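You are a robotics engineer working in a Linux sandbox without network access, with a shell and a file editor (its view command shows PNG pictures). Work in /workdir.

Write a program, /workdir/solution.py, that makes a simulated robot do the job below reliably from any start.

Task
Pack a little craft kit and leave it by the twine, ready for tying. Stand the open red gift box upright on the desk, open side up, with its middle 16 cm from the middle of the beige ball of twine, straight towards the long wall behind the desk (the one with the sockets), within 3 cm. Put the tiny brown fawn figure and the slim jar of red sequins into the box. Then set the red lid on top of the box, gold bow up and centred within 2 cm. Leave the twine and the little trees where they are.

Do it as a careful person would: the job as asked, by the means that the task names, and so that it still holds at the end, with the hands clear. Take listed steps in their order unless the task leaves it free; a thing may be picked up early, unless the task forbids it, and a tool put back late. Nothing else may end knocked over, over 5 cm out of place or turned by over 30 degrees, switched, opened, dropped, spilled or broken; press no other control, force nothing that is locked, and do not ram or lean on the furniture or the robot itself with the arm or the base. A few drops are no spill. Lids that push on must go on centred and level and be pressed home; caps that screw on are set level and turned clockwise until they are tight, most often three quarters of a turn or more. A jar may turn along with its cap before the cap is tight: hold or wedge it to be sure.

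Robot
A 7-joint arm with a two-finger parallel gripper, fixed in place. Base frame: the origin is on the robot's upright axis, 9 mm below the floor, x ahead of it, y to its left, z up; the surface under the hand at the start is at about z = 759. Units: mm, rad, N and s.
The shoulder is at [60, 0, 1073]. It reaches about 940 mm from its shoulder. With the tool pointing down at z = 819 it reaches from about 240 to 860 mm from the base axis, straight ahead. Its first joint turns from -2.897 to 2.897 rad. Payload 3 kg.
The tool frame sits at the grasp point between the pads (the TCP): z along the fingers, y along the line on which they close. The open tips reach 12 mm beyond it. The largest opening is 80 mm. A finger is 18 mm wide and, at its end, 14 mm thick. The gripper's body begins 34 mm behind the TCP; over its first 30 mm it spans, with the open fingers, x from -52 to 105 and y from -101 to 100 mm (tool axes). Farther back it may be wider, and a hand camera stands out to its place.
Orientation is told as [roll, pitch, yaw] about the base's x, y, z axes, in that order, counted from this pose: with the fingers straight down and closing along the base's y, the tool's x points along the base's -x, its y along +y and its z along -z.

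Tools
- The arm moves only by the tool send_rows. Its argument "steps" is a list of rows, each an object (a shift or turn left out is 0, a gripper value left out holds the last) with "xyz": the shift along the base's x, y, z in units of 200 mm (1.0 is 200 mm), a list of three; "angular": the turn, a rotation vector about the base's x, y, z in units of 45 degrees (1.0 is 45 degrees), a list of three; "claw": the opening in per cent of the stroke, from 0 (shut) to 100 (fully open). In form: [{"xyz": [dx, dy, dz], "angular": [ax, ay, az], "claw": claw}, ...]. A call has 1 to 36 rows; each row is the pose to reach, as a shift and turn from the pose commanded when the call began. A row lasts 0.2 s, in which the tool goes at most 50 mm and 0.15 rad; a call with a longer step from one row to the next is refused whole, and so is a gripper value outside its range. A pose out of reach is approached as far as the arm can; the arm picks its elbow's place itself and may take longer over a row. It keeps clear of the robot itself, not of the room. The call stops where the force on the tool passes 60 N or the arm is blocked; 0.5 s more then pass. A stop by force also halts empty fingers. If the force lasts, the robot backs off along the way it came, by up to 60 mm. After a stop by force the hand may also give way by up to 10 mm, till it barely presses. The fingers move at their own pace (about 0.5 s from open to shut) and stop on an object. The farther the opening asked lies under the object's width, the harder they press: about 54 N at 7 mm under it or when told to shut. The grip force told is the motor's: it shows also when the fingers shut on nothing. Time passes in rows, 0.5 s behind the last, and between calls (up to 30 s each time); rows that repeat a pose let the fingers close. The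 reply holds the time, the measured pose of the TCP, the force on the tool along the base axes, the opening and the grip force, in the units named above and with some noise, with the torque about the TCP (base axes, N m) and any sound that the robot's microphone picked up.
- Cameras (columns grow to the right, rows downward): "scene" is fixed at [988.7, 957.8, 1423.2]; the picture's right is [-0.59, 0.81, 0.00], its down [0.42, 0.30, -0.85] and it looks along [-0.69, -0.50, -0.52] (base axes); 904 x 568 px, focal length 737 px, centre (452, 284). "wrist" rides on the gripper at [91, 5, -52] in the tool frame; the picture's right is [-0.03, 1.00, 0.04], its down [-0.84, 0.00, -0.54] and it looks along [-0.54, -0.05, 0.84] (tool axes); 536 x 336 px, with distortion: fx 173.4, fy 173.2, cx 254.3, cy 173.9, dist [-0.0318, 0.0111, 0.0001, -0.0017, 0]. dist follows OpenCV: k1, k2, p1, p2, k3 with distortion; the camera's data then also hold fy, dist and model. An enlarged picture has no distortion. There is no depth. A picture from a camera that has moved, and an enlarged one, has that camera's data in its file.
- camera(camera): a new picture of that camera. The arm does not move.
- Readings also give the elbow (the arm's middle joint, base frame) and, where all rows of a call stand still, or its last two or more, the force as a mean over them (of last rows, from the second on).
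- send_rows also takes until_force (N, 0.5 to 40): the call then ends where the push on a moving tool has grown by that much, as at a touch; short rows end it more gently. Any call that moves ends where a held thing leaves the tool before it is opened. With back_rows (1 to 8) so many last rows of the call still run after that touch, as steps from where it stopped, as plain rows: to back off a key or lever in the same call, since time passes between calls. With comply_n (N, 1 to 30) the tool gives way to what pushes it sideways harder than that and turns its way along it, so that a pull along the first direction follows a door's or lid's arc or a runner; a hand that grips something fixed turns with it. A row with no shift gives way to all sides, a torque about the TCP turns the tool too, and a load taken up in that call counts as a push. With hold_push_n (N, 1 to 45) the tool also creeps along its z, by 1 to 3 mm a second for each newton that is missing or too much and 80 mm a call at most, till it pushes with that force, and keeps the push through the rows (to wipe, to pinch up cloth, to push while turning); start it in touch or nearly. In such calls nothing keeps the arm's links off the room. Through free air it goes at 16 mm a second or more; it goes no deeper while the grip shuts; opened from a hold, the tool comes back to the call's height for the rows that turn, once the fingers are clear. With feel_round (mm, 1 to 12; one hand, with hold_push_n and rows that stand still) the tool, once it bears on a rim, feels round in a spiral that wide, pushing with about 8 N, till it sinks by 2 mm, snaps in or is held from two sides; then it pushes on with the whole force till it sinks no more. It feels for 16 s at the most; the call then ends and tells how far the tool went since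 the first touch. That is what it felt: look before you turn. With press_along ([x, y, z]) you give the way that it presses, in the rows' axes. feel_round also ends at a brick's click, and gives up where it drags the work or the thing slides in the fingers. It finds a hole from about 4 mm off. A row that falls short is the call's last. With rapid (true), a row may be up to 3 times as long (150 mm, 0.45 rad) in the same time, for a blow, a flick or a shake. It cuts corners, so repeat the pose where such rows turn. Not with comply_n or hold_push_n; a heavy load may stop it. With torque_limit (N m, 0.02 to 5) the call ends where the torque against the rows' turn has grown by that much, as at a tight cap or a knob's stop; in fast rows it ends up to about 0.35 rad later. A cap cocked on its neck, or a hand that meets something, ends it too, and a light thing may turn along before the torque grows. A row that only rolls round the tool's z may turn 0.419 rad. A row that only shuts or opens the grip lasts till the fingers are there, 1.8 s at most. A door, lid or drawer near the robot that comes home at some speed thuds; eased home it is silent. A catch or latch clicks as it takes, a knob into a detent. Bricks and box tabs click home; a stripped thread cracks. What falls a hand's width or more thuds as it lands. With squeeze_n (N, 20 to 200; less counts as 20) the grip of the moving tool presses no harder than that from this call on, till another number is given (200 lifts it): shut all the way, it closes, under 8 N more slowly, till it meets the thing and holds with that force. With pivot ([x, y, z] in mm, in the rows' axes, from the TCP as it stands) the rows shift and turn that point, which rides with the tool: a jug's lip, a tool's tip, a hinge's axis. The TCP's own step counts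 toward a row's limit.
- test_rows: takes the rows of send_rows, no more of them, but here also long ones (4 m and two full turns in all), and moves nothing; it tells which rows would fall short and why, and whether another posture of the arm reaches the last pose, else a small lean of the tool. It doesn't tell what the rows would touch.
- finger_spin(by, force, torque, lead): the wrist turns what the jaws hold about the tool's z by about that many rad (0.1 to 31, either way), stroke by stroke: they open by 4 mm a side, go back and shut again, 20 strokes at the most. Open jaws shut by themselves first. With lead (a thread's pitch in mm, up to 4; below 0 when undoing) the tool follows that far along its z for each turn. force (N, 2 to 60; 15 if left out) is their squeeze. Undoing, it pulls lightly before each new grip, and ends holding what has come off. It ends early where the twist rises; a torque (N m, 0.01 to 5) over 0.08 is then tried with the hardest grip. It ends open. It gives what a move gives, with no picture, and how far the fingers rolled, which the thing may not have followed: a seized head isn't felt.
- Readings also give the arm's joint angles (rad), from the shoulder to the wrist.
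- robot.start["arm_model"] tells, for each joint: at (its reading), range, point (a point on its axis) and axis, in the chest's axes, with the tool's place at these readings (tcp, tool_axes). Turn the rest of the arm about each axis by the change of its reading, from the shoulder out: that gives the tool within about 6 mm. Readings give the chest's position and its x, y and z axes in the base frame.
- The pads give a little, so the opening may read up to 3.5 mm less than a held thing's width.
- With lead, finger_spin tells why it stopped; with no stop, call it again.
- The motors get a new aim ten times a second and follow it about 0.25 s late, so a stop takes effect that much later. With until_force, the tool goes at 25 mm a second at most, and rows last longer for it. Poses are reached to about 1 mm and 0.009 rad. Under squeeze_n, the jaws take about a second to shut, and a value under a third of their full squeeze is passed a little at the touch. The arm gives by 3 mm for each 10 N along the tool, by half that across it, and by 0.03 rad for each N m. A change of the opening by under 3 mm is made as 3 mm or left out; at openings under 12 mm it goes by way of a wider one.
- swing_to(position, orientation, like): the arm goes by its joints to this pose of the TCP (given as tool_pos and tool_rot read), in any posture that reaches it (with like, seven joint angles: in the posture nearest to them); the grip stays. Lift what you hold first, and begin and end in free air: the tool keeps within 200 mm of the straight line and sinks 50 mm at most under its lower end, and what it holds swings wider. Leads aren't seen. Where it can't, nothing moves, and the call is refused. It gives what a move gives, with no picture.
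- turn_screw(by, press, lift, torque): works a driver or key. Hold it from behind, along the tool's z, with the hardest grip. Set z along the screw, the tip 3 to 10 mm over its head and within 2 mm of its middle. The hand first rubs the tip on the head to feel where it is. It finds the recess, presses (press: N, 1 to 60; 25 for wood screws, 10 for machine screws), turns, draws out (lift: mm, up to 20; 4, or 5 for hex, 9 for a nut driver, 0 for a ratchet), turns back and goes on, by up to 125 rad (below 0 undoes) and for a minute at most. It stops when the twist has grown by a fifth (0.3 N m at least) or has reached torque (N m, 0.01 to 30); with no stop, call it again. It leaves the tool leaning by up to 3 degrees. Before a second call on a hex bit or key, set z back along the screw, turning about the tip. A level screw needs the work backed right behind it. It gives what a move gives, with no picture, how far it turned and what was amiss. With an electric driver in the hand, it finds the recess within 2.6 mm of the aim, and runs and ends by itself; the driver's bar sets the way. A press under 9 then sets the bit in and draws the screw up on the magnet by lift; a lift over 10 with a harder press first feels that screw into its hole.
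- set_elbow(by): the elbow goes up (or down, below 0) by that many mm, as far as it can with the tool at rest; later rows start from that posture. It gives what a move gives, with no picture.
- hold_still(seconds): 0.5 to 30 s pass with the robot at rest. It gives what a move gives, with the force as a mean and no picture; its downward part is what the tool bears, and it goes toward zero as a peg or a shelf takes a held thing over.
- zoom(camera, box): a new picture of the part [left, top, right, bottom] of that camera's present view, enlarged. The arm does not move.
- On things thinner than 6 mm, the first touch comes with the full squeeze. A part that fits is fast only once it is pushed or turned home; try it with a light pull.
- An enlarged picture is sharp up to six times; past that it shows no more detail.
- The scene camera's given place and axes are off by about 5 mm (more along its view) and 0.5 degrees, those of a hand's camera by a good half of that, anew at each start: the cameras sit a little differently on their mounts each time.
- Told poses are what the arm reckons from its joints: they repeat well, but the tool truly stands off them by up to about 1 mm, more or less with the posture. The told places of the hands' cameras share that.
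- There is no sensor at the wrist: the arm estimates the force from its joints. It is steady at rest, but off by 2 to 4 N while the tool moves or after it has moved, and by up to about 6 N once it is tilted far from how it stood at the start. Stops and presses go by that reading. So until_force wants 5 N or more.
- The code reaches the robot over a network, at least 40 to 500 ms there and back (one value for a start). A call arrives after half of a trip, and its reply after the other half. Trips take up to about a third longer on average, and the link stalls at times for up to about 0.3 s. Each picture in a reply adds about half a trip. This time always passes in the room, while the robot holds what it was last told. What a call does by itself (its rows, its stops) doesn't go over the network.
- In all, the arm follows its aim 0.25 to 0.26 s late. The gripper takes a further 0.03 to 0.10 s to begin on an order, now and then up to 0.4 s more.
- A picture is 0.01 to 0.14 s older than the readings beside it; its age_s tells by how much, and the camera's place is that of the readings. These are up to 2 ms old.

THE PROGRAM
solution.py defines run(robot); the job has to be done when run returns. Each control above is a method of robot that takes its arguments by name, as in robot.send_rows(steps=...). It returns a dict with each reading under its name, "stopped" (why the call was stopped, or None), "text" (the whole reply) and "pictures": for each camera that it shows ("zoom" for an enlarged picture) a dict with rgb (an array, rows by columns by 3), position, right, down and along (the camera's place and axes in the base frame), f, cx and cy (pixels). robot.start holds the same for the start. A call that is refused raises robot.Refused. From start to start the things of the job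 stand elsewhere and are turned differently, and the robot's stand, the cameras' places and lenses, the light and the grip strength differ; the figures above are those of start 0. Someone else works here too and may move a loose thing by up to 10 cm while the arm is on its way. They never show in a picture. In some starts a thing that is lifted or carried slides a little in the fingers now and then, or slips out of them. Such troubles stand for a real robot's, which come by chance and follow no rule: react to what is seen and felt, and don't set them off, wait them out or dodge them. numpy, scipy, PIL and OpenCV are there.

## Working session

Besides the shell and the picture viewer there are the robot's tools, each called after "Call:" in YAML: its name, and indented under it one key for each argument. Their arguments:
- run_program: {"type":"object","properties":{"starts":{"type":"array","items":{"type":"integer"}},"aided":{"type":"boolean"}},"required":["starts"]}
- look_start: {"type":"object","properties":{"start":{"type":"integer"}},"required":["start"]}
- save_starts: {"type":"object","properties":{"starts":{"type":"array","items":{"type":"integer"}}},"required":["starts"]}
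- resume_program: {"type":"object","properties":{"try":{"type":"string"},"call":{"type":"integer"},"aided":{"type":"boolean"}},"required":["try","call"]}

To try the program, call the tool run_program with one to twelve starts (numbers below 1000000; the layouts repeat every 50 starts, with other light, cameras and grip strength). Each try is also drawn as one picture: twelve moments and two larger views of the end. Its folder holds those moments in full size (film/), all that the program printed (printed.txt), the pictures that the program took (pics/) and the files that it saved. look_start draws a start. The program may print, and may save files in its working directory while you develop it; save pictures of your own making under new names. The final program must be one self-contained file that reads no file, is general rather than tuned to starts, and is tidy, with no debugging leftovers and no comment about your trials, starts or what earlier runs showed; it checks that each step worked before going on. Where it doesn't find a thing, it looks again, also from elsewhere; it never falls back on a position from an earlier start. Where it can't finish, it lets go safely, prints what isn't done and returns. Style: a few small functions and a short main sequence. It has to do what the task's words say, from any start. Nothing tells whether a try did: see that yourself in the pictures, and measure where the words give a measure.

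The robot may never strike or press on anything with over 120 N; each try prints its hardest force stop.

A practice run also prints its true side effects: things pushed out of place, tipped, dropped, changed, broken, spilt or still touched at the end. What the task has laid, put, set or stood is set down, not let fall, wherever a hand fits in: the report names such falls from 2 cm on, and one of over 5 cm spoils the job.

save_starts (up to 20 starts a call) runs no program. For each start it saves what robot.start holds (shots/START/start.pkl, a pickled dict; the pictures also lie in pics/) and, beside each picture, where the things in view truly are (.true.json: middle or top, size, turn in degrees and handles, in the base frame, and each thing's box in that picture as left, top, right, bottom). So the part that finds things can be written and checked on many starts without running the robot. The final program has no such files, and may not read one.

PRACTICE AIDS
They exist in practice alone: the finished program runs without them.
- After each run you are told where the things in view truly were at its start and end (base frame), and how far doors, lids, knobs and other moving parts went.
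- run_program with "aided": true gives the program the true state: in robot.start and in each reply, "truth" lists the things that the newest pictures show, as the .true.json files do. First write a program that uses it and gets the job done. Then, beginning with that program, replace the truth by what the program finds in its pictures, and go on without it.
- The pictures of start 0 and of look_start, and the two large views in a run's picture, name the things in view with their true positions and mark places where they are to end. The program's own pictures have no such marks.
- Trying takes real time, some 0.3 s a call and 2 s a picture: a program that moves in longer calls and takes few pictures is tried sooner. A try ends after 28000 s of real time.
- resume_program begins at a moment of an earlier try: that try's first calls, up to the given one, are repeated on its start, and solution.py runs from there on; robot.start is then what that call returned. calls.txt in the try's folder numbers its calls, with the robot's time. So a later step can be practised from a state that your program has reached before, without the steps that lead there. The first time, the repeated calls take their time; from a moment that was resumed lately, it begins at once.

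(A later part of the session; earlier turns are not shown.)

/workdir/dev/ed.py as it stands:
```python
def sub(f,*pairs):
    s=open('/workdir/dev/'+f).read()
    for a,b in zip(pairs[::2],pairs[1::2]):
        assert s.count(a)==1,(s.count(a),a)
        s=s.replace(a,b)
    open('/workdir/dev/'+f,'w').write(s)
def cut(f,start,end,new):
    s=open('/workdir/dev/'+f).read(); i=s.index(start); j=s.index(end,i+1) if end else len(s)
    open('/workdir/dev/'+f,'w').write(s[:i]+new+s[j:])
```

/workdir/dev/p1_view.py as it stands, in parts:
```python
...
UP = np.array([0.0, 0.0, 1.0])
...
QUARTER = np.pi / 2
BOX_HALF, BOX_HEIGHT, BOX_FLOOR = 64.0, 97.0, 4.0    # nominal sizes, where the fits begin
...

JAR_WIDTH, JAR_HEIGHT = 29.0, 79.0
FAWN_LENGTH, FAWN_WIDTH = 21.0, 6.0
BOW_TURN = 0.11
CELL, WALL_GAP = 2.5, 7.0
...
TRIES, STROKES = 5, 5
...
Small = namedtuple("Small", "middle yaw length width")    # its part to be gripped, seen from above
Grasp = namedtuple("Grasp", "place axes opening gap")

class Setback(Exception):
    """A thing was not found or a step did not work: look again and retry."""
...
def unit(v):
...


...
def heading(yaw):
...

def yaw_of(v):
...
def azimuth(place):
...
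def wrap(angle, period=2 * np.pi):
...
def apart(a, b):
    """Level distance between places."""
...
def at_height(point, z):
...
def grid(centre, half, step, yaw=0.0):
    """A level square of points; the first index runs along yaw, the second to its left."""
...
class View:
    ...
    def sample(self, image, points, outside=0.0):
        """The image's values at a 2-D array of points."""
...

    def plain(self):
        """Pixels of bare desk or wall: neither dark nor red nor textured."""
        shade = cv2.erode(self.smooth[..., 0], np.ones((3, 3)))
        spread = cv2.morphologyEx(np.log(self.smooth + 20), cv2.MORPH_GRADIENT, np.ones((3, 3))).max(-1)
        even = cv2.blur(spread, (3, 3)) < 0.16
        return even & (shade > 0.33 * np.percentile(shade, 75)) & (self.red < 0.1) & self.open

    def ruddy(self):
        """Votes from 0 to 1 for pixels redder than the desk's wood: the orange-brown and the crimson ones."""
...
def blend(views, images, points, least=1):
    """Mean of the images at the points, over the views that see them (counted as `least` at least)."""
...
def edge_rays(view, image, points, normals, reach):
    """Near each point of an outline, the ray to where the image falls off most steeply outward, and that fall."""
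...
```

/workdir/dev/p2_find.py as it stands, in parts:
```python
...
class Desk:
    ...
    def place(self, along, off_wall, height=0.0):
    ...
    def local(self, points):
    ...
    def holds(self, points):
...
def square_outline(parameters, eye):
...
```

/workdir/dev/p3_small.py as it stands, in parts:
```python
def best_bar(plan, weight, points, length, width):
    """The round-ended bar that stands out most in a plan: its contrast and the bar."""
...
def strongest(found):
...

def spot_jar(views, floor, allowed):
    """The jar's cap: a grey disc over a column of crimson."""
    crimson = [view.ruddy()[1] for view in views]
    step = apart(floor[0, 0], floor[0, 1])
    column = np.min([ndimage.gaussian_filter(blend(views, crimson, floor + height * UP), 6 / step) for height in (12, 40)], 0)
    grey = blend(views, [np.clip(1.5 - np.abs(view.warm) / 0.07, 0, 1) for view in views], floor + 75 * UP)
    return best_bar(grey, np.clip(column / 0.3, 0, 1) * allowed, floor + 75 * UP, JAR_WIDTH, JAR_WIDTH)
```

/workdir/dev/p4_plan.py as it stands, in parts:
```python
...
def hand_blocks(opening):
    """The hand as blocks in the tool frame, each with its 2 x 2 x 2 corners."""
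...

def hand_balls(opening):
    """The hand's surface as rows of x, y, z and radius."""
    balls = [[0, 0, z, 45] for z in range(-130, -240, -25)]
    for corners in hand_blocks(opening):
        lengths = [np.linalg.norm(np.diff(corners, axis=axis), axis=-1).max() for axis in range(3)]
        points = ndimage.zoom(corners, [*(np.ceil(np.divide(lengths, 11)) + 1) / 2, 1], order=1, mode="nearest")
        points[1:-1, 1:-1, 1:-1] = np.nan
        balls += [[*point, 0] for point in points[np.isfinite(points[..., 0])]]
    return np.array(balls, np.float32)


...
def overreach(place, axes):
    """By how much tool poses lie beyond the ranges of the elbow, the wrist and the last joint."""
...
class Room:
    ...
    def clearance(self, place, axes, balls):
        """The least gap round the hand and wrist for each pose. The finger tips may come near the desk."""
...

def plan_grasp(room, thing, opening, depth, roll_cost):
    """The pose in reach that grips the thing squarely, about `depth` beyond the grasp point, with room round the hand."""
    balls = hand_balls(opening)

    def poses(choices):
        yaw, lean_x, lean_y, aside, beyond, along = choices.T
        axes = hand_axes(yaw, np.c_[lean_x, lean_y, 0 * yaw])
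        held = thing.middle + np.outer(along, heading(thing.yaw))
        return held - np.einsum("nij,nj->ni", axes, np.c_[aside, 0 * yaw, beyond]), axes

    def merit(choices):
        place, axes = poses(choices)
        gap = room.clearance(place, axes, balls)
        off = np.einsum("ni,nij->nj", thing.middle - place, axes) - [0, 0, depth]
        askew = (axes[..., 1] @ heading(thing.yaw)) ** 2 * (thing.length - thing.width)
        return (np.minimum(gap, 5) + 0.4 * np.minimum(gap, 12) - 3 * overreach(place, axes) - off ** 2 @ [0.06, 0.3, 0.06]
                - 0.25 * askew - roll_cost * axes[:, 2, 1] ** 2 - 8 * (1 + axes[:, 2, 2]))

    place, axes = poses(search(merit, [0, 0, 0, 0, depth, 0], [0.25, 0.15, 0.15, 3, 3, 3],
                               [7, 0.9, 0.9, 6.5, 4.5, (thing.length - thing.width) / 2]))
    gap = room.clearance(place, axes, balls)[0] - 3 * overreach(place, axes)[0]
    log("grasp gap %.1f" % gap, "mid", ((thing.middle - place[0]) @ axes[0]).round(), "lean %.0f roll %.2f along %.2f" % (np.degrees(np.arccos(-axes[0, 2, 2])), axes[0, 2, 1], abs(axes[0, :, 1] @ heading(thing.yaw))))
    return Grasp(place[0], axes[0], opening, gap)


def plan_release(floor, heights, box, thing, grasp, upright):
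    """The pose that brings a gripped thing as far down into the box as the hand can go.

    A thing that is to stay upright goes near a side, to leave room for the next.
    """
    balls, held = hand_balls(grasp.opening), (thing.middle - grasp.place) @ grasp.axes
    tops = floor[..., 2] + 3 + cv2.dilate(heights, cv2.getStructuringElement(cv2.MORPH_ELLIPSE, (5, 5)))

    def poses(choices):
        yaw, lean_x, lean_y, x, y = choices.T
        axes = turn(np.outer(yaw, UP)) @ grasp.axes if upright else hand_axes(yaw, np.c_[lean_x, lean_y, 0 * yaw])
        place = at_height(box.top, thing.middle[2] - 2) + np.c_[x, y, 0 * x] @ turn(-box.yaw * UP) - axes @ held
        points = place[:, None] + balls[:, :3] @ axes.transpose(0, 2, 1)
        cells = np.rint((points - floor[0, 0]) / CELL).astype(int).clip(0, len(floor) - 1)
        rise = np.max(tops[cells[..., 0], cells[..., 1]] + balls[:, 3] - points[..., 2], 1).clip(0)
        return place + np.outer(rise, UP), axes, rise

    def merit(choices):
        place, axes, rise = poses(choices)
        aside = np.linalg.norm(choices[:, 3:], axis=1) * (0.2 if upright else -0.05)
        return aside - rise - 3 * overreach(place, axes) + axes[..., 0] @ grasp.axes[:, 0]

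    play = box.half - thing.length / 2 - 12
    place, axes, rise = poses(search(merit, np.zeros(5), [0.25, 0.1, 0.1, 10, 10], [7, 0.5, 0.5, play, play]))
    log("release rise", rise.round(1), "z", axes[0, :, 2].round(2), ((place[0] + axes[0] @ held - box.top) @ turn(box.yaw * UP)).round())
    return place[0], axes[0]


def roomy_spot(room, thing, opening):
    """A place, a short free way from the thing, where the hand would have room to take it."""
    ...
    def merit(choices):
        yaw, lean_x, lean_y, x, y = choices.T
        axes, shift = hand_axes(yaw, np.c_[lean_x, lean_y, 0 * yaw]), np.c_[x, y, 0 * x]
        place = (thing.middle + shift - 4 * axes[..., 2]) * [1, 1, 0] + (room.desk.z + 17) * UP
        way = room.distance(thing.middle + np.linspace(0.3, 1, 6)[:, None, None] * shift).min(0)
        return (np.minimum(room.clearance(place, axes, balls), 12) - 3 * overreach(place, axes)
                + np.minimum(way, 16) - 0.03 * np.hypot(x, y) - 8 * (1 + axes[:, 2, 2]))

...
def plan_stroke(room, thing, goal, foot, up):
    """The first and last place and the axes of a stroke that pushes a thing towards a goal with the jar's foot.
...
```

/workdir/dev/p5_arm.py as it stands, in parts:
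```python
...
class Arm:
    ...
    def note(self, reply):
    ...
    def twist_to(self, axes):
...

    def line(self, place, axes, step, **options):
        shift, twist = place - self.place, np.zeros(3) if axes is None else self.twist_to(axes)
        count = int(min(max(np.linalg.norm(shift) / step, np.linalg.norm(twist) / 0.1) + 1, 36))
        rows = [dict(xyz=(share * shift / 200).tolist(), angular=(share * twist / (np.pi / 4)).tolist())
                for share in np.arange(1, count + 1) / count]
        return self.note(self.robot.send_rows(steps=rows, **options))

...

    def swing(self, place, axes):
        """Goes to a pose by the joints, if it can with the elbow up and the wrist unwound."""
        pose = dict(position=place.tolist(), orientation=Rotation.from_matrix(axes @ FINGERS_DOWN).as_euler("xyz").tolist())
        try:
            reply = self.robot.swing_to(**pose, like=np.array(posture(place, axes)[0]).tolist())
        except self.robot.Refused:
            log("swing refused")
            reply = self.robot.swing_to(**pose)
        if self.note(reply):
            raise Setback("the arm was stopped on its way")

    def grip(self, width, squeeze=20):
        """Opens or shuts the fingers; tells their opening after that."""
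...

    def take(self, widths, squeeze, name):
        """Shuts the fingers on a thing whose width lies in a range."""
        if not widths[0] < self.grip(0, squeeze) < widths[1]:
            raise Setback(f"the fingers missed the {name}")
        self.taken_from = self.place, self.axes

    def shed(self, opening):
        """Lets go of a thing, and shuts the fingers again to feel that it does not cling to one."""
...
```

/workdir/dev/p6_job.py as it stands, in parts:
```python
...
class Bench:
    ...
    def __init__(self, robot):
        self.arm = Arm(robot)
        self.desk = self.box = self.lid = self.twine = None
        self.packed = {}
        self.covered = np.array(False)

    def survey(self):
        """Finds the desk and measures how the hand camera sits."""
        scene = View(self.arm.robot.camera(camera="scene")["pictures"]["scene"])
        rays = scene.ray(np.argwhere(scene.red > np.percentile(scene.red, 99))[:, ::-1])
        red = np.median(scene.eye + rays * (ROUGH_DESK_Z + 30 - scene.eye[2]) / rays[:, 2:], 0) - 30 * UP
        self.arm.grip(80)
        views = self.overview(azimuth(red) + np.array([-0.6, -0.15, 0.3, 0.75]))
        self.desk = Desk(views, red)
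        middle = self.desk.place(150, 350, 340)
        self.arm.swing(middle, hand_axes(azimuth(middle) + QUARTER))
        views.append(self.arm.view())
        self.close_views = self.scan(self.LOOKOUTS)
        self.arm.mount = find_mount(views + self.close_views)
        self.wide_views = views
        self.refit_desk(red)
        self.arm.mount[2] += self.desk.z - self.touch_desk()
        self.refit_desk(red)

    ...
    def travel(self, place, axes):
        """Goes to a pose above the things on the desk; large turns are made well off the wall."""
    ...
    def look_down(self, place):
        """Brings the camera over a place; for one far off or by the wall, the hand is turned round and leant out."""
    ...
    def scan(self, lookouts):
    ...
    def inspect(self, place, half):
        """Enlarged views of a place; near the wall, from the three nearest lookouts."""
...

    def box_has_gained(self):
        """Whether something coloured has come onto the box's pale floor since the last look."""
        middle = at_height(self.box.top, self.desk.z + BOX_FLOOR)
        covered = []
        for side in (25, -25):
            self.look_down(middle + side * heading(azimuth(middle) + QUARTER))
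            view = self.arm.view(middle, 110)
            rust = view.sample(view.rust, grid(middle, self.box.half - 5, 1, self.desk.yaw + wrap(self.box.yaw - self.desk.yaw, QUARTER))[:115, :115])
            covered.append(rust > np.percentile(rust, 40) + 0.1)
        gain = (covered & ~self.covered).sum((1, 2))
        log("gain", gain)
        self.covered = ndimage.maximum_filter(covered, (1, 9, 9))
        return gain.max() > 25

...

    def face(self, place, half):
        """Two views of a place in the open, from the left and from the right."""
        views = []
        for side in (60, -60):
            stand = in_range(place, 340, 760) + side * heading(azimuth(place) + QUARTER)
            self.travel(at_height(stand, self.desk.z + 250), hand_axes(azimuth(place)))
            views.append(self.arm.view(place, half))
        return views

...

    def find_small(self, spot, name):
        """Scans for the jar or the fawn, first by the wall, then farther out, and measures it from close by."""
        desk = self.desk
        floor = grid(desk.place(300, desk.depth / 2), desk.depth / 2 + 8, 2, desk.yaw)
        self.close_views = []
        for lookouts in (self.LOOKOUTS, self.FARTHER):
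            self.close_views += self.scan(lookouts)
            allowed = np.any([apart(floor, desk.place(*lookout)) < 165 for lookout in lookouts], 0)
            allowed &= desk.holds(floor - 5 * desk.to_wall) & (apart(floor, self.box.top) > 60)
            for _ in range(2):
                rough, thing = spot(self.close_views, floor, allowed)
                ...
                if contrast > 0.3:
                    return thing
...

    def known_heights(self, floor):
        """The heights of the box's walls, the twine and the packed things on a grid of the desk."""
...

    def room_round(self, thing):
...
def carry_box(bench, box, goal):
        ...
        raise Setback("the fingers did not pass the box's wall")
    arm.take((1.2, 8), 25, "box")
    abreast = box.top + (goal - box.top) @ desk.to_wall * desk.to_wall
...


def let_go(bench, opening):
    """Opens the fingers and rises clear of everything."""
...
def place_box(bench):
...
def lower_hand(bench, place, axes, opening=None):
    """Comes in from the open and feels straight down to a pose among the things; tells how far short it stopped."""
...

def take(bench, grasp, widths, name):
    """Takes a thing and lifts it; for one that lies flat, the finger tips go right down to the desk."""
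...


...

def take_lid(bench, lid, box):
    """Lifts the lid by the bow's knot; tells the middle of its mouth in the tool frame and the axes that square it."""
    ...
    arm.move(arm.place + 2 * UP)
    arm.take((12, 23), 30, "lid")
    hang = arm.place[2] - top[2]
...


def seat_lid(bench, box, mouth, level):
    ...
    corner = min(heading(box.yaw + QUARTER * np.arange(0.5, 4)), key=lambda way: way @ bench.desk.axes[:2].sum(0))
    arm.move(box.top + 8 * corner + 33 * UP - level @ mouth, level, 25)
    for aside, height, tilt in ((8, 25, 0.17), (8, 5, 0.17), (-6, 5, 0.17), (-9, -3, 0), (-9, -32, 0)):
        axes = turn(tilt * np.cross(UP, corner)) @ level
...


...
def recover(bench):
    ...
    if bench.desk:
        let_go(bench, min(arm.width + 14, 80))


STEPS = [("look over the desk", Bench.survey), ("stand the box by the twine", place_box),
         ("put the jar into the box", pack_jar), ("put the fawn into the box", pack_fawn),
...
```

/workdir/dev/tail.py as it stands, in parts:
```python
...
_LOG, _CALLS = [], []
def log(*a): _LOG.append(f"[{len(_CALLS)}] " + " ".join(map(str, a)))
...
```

View /tmp/a.png

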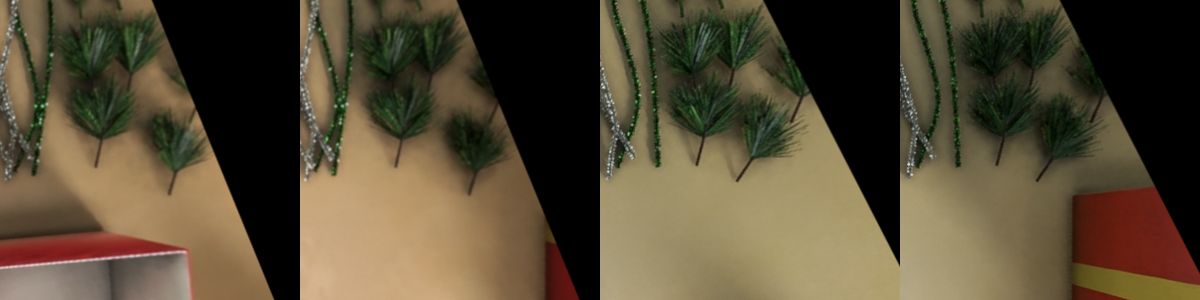

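```bash
cd /workdir/dev; cat > /tmp/e.py <<'E'
from ed import *
sub('p1_view.py','"place axes opening gap")','"place axes opening gap load")    # load: a block round the thing, in the tool frame',
'''    def plain(self):
        """Pixels of bare desk or wall: neither dark nor red nor textured."""
        shade = cv2.erode(self.smooth[..., 0], np.ones((3, 3)))
        spread = cv2.morphologyEx(np.log(self.smooth + 20), cv2.MORPH_GRADIENT, np.ones((3, 3))).max(-1)
        even = cv2.blur(spread, (3, 3)) < 0.16
        return even & (shade > 0.33 * np.percentile(shade, 75)) & (self.red < 0.1) & self.open
''','''    def texture(self):
        spread = cv2.morphologyEx(np.log(self.smooth + 20), cv2.MORPH_GRADIENT, np.ones((3, 3))).max(-1)
        return cv2.blur(spread, (3, 3))

    def plain(self):
        """Pixels of bare desk or wall: neither dark nor red nor textured."""
        shade = cv2.erode(self.smooth[..., 0], np.ones((3, 3)))
        return (shade > 0.33 * np.percentile(shade, 75)) & (self.red < 0.1) & (self.texture() < 0.16) & self.open
''')
cut('p3_small.py','def spot_jar',None,'''def spot_jar(views, floor, allowed):
    """The standing jar's cap, a grey disc over a column of crimson, or the lying jar, a bar of speckled crimson."""
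    crimson = [view.ruddy()[1] for view in views]
    step, cap, axis = apart(floor[0, 0], floor[0, 1]), floor + 75 * UP, floor + JAR_WIDTH / 2 * UP
    column = np.min([ndimage.gaussian_filter(blend(views, crimson, floor + height * UP), 6 / step) for height in (12, 40)], 0)
    grey = blend(views, [np.clip(1.5 - np.abs(view.warm) / 0.07, 0, 1) for view in views], cap)
    sequins = blend(views, [votes * (view.texture() > 0.12) for view, votes in zip(views, crimson)], axis, 2)
    return strongest([best_bar(grey, np.clip(column / 0.3, 0, 1) * allowed, cap, JAR_WIDTH, JAR_WIDTH),
                      best_bar(sequins, allowed, axis, 60, 26)])
''')
sub('p4_plan.py','''def hand_balls(opening):
    """The hand's surface as rows of x, y, z and radius."""''','''def hand_balls(opening, *loads):
    """The surface of the hand and of blocks that it holds, as rows of x, y, z and radius."""''',
'for corners in hand_blocks(opening):','for corners in [*hand_blocks(opening), *loads]:',
'''    return Grasp(place[0], axes[0], opening, gap)
''','''    edges = [thing.length * heading(thing.yaw), thing.width * heading(thing.yaw + QUARTER), (thing.middle[2] - room.desk.z) * UP]
    corners = thing.middle + (np.moveaxis(np.indices((2, 2, 2)), 0, -1) - [0.5, 0.5, 1]) @ edges
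    return Grasp(place[0], axes[0], opening, gap, (corners - place[0]) @ axes[0])


def plan_lift(room, grasp, towards):
    """Two places by which a gripped thing leaves the clutter, keeping as low as it can."""
    balls = hand_balls(grasp.opening, grasp.load)
    out = grasp.place + min(apart(towards, grasp.place) - 150, 250) * heading(yaw_of(towards - grasp.place)) + 130 * UP
    for lift in (25, 45, 70, 100):
        way = np.linspace(grasp.place + lift * UP, out, 40)
        if apart(towards, grasp.place) > 200 and room.clearance(way, np.array([grasp.axes] * 40), balls).min() > 4:
            log("lift", lift)
            return way[[0, -1]]
    return [grasp.place + 135 * UP]
''','def plan_release(floor, heights, box, thing, grasp, upright):','def plan_release(floor, heights, box, thing, grasp):',
'''    A thing that is to stay upright goes near a side, to leave room for the next.
    """
''','''    A round thing stays upright and goes near a side, to leave room for the next.
    """
    upright = thing.length == thing.width
''','''        return aside - rise - 3 * overreach(place, axes) +''','''        return aside - rise - 3 * overreach(place + 100 * UP, axes) +''',
'play = box.half - thing.length / 2 - 12','play = box.half - 0.9 * thing.length',
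'''    return place[0], axes[0]


def roomy''','''    return grasp._replace(place=place[0], axes=axes[0])


def roomy''',
'''                + np.minimum(way, 16) - 0.03 * np.hypot(x, y) - 8 * (1 + axes[:, 2, 2]))''',
'''                + np.minimum(way, 16) - 0.03 * np.hypot(x, y) - 0.07 * shift @ room.desk.to_wall - 8 * (1 + axes[:, 2, 2]))''')
cut('p5_arm.py','    def line','    def swing','''    def follow(self, places, axes, step, **options):
        """Goes straight from place to place, turning on the last stretch."""
        rows = []
        for start, end in zip([self.place, *places], places):
            twist = self.twist_to(axes) if axes is not None and end is places[-1] else np.zeros(3)
            count = min(int(max(np.linalg.norm(end - start) / step, np.linalg.norm(twist) / 0.1)) + 1, 36 - len(rows))
            rows += [dict(xyz=((start + share * (end - start) - self.place) / 200).tolist(),
                          angular=(share * twist / (np.pi / 4)).tolist()) for share in np.arange(1, count + 1) / count]
        return self.note(self.robot.send_rows(steps=rows, **options))

    def move(self, place, axes=None, step=30, via=()):
        """Goes to a pose through free air."""
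        if self.follow([*via, place], axes, step) or np.linalg.norm(place - self.place) > 25:
            raise Setback("the arm did not get where it should")

    def feel(self, place, axes=None, step=5):
        """Goes slowly towards a pose until something is touched; tells how far short it stopped."""
        self.follow([place], axes, step, until_force=6)
        log("  feel", bool(_CALLS[-1][2]["stopped"]), (self.place - place).round(1))
        return np.linalg.norm(place - self.place)

''')
cut('p6_job.py','    def box_has_gained','    def face','''    def check_box(self):
        """Counts a thing that was on its way as packed if something coloured has come onto the box's pale floor."""
        middle = at_height(self.box.top, self.desk.z + BOX_FLOOR)
        floor = grid(middle, BOX_HALF - 7, 1, self.desk.yaw + wrap(self.box.yaw - self.desk.yaw, QUARTER))
        covered = []
        for side in (25, -25):
            self.look_down(middle + side * heading(azimuth(middle) + QUARTER))
            view = self.arm.view(middle, 110)
            rust = view.sample(view.rust, floor)
            covered.append(rust > np.percentile(rust, 40) + 0.1)
        log("gain", (covered & ~self.covered).sum((1, 2)))
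        if (covered & ~self.covered).sum((1, 2)).max() > 25:
            self.packed.update(self.underway)
        self.covered, self.underway = ndimage.maximum_filter(covered, (1, 9, 9)), {}

    def box_is_in_place(self):
        """Whether a glance from where the hand is shows at least three sides of the box's rim where they were."""
        view, box = self.arm.view(self.box.top, 100), self.box
        _, falls = edge_rays(view, -view.rust.clip(0, 0.3), *square_outline([*box.top, box.yaw, box.half], view.eye), 7)
        log("rim", (falls > 0.04).sum(1))
        return np.sum((falls > 0.04).sum(1) > 8) >= 3

''')
cut('p6_job.py','    def find_small','    def known_heights','''    def examine(self, spot, rough, thing):
        """Measures a likely spot from close by. It counts for more if the first scan did not show it."""
        def patch(step):
            return grid(at_height(thing.middle, self.desk.z), 25 + thing.length / 2, step)

        before, _ = spot(self.first_views, patch(2), apart(patch(2), thing.middle) < 10)
        views = self.inspect(at_height(thing.middle, (thing.middle[2] + self.desk.z) / 2), 30 + thing.length)
        contrast, thing = spot(views, patch(0.7), apart(patch(0.7), thing.middle) < 20)
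        log("cand %.2f was %.2f close %.2f" % (rough, before, contrast), self.desk.local(thing.middle).round(), np.degrees(thing.yaw).round(), thing.length)
        return contrast + 0.7 * max(rough - before, 0), thing

    def find_small(self, spot, name):
        """Scans for the jar or the fawn, first by the wall, then farther out."""
        desk, found, self.close_views = self.desk, [], []
        floor = grid(desk.place(300, desk.depth / 2), desk.depth / 2 + 8, 2, desk.yaw)
        for lookouts in (self.LOOKOUTS, self.FARTHER):
            self.close_views += self.scan(lookouts)
            allowed = np.any([apart(floor, desk.place(*lookout)) < 165 for lookout in lookouts], 0)
            allowed &= desk.holds(floor - 5 * desk.to_wall) & (apart(floor, self.box.top) > 60)
            for _ in range(5):
                rough, thing = spot(self.close_views, floor, allowed)
                allowed &= apart(floor, thing.middle) > 40
                found.append(self.examine(spot, rough, thing))
                if found[-1][0] > 0.55:
                    return found[-1][1]
        if strongest(found)[0] < 0.42:
            raise Setback(f"the {name} was not found")
        return strongest(found)[1]

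''')
sub('p6_job.py','''        self.packed = {}
''','''        self.packed, self.underway = {}, {}    # by name, the poses in which things are let go in the box
''','self.close_views = self.scan(self.LOOKOUTS)\n        self.arm.mount','self.first_views = self.close_views = self.scan(self.LOOKOUTS)\n        self.arm.mount',
'''        let_go(bench, min(arm.width + 14, 80))
''','''        let_go(bench, min(arm.width + 14, 80))
    if bench.underway:
        bench.check_box()
''','''    arm.move(box.top + 8 * corner + 33 * UP - level @ mouth, level, 25)
''','''    past_twine = at_height(bench.twine - 125 * bench.desk.axes[0], arm.place[2])
    arm.move(box.top + 8 * corner + 33 * UP - level @ mouth, level, via=[past_twine])
''')
cut('p6_job.py','def take(bench','def take_lid','''def take(bench, name, grasp):
    """Grips the jar or the fawn; for a thing that lies flat, the finger tips go right down to the desk."""
    if lower_hand(bench, grasp.place, grasp.axes, grasp.opening) > 5:
        raise Setback(f"the hand met something on its way to the {name}")
    if np.min(grasp.place[2] + hand_balls(grasp.opening)[:, :3] @ grasp.axes[2]) < bench.desk.z + 2.5:
        bench.arm.feel(grasp.place - 4 * UP, grasp.axes, 1)
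    bench.arm.take(GRIP_WIDTHS[name], 20, name)


def stow(bench, name, release):
    """Brings the thing in the hand down into the box, lets it go and looks that it is there."""
    arm = bench.arm
    bench.travel(release.place + 125 * UP, release.axes)
    if not bench.box_is_in_place():
        raise Setback("the box has been moved")
    if arm.feel(release.place, release.axes) > 25:
        raise Setback(f"the {name} did not go into the box")
    bench.underway = {name: release._replace(place=arm.place)}
    if name == "fawn":
        arm.shed(release.opening)
    let_go(bench, release.opening)
    bench.check_box()
    if name not in bench.packed:
        raise Setback(f"the {name} is not to be seen in the box")


def pack(bench, name, thing, room, grasp):
    if grasp.gap < -4:
        raise Setback(f"the hand has no room to take the {name}")
    floor = grid(at_height(bench.box.top, bench.desk.z), 200, CELL)
    release = plan_release(floor, bench.known_heights(floor), bench.box, thing, grasp)
    *via, out = plan_lift(room, grasp, release.place)
    take(bench, name, grasp)
    bench.underway = {name: release}
    bench.arm.move(out, step=25, via=via)
    stow(bench, name, release)


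def pack_jar(bench):
    place_box(bench)
    if "jar" not in bench.packed:
        jar = bench.find_small(spot_jar, "jar")
        room = bench.room_round(jar)
        pack(bench, "jar", jar, room, plan_grasp(room, jar, JAR_OPENING, 150))


def rake(bench, room, fawn):
    """Borrows the jar from the box to push the fawn a little way towards where the hand can take it."""
    arm, grasp = bench.arm, bench.packed["jar"]
    foot = (at_height(grasp.place, bench.desk.z + BOX_FLOOR) - grasp.place) @ grasp.axes
    first, last, axes = plan_stroke(room, fawn, roomy_spot(room, fawn, FAWN_OPENING), foot, UP @ grasp.axes)
    take(bench, "jar", grasp)
    bench.underway, bench.covered = {"jar": bench.packed.pop("jar")}, np.array(False)
    arm.move(grasp.place + 130 * UP, step=25)
    if lower_hand(bench, first - 5 * UP, axes) < 12:
        arm.move(arm.place + 1.5 * UP)
        arm.feel(at_height(last, arm.place[2]), axes, 4)
    back = arm.place + 5 * unit(first - last) + 5 * UP
    arm.move(back + 130 * UP, step=25, via=[back])
    stow(bench, "jar", grasp)


def pack_fawn(bench):
    pack_jar(bench)
    for strokes_left in range(STROKES, -1, -1):
        if "fawn" in bench.packed:
            break
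        fawn = bench.find_small(spot_fawn, "fawn")
        room = bench.room_round(fawn)
        grasp = plan_grasp(room, fawn, FAWN_OPENING, 12)
        if grasp.gap < 1 and strokes_left:
            rake(bench, room, fawn)
        else:
            pack(bench, "fawn", fawn, room, grasp)


''')
sub('p4_plan.py','def plan_grasp(room, thing, opening, depth, roll_cost):','def plan_grasp(room, thing, opening, roll_cost, depth=6):')
sub('p1_view.py','''JAR_WIDTH, JAR_HEIGHT = 29.0, 79.0
FAWN_LENGTH, FAWN_WIDTH = 21.0, 6.0
''','''JAR_WIDTH, JAR_OPENING = 29.0, 46.0
FAWN_LENGTH, FAWN_WIDTH, FAWN_OPENING = 21.0, 6.0, 34.0
GRIP_WIDTHS = {"box": (1.2, 8), "jar": (22, 34), "fawn": (1.5, 29), "lid": (12, 23)}
''')
sub('p5_arm.py','def take(self, widths, squeeze, name):','def take(self, name, squeeze=20):','''"""Shuts the fingers on a thing whose width lies in a range."""
        if not widths[0] < self.grip(0, squeeze) < widths[1]:''','''"""Shuts the fingers on a thing and checks its width."""
        least, most = GRIP_WIDTHS[name]
        if not least < self.grip(0, squeeze) < most:''')
sub('p6_job.py','arm.take((1.2, 8), 25, "box")','arm.take("box", 25)','arm.take((12, 23), 30, "lid")','arm.take("lid", 30)','arm.take(GRIP_WIDTHS[name], 20, name)','arm.take(name)')
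E
PYTHONPATH=$PYTHONPATH:. python3 /tmp/e.py; python3 build.py
```

```text
(no output)
```

Call:
run_program:
  starts: [8,15]

```text
start 8: the program ran to its end; ended at 947 s after 527 calls; force stops 0; side effects: none; picture: runs/027_start8/film.png
truly, at the start (base frame, mm): gift box middle [263.0, 412.0, 804.0], turned -105.0 degrees; craft desk top [658.0, 1074.0, 756.0], turned 45.0 degrees; fawn figurine middle [34.0, 899.0, 769.0], turned 64.0 degrees; sequin jar middle [81.0, 872.0, 794.0], turned 49.0 degrees; box lid middle [450.0, 226.0, 781.0], turned 116.0 degrees; ball of twine middle [511.0, 466.0, 792.0], turned 45.0 degrees; white pom-pom middle [150.0, 491.0, 761.0], turned 45.0 degrees; white pom-pom middle [161.0, 509.0, 761.0], turned 44.0 degrees; white pom-pom middle [167.0, 517.0, 760.0], turned 45.0 degrees; white pom-pom middle [172.0, 525.0, 760.0], turned 45.0 degrees; white pom-pom middle [147.0, 501.0, 761.0], turned 45.0 degrees; white pom-pom middle [178.0, 533.0, 760.0], turned 45.0 degrees; white pom-pom middle [183.0, 541.0, 760.0], turned 45.0 degrees; white pom-pom middle [158.0, 518.0, 760.0], turned 44.0 degrees; white pom-pom middle [163.0, 526.0, 760.0], turned 45.0 degrees; white pom-pom middle [188.0, 550.0, 761.0], turned 45.0 degrees
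truly, at the end (base frame, mm): gift box middle [404.0, 580.0, 804.0], turned -135.0 degrees; craft desk top [658.0, 1074.0, 756.0], turned 45.0 degrees; box lid middle [405.0, 580.0, 852.0], turned 44.0 degrees; ball of twine middle [511.0, 466.0, 792.0], turned 45.0 degrees; pine pick middle [295.0, 675.0, 772.0], turned 45.0 degrees; pine pick middle [254.0, 647.0, 773.0], turned 45.0 degrees; glitter snowflake middle [332.0, 750.0, 758.0], turned -141.0 degrees; pine pick middle [285.0, 731.0, 773.0], turned 45.0 degrees; white glue pot middle [613.0, 749.0, 778.0], turned 45.0 degrees; white pom-pom middle [188.0, 550.0, 761.0], turned 45.0 degrees; pine pick middle [210.0, 670.0, 773.0], turned 45.0 degrees; pine pick middle [232.0, 705.0, 772.0], turned 45.0 degrees; glitter snowflake middle [392.0, 802.0, 757.0], turned 67.0 degrees; white pom-pom middle [183.0, 541.0, 760.0], turned 45.0 degrees; glitter snowflake middle [307.0, 775.0, 759.0], turned 13.0 degrees; white pom-pom middle [179.0, 553.0, 760.0], turned 45.0 degrees
Setback: the fingers missed the lid.
The kit is packed.

start 15: the program ran to its end; ended at 1152 s after 781 calls; force stops 0; side effects: none; picture: runs/027_start15/film.png
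truly, at the start (base frame, mm): gift box middle [344.0, 502.0, 792.0], turned -39.0 degrees; craft desk top [656.0, 1086.0, 743.0], turned 46.0 degrees; fawn figurine middle [29.0, 902.0, 757.0], turned -134.0 degrees; sequin jar middle [76.0, 886.0, 781.0], turned 56.0 degrees; box lid middle [656.0, 391.0, 769.0], turned -113.0 degrees
truly, at the end (base frame, mm): gift box middle [459.0, 725.0, 792.0], turned -44.0 degrees; fawn figurine middle [36.0, 866.0, 747.0], turned -132.0 degrees; sequin jar middle [425.0, 709.0, 785.0], turned -3.0 degrees; box lid middle [656.0, 391.0, 769.0], turned -113.0 degrees; ball of twine middle [575.0, 615.0, 779.0], turned 46.0 degrees; sequin jar cap middle [425.0, 709.0, 821.0], turned -3.0 degrees; white glue pot middle [618.0, 760.0, 766.0], turned 46.0 degrees; pine pick middle [322.0, 681.0, 761.0], turned 63.0 degrees; sponge middle [497.0, 843.0, 760.0]; glitter snowflake middle [358.0, 758.0, 744.0], turned -143.0 degrees; pine pick middle [261.0, 651.0, 760.0], turned 46.0 degrees; pine pick middle [290.0, 736.0, 761.0], turned 46.0 degrees; glitter snowflake middle [382.0, 830.0, 746.0], turned 29.0 degrees; glitter snowflake middle [311.0, 780.0, 747.0], turned 14.0 degrees; glitter snowflake middle [340.0, 812.0, 746.0], turned -145.0 degrees; small wood slice middle [912.0, 697.0, 749.0], turned 46.0 degrees
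Setback: the fawn was not found.
Setback: the fawn was not found.
Setback: the fawn was not found.
Setback: the fawn was not found.
Setback: the fawn was not found.
Not done: put the fawn into the box; set the lid on the box.
```

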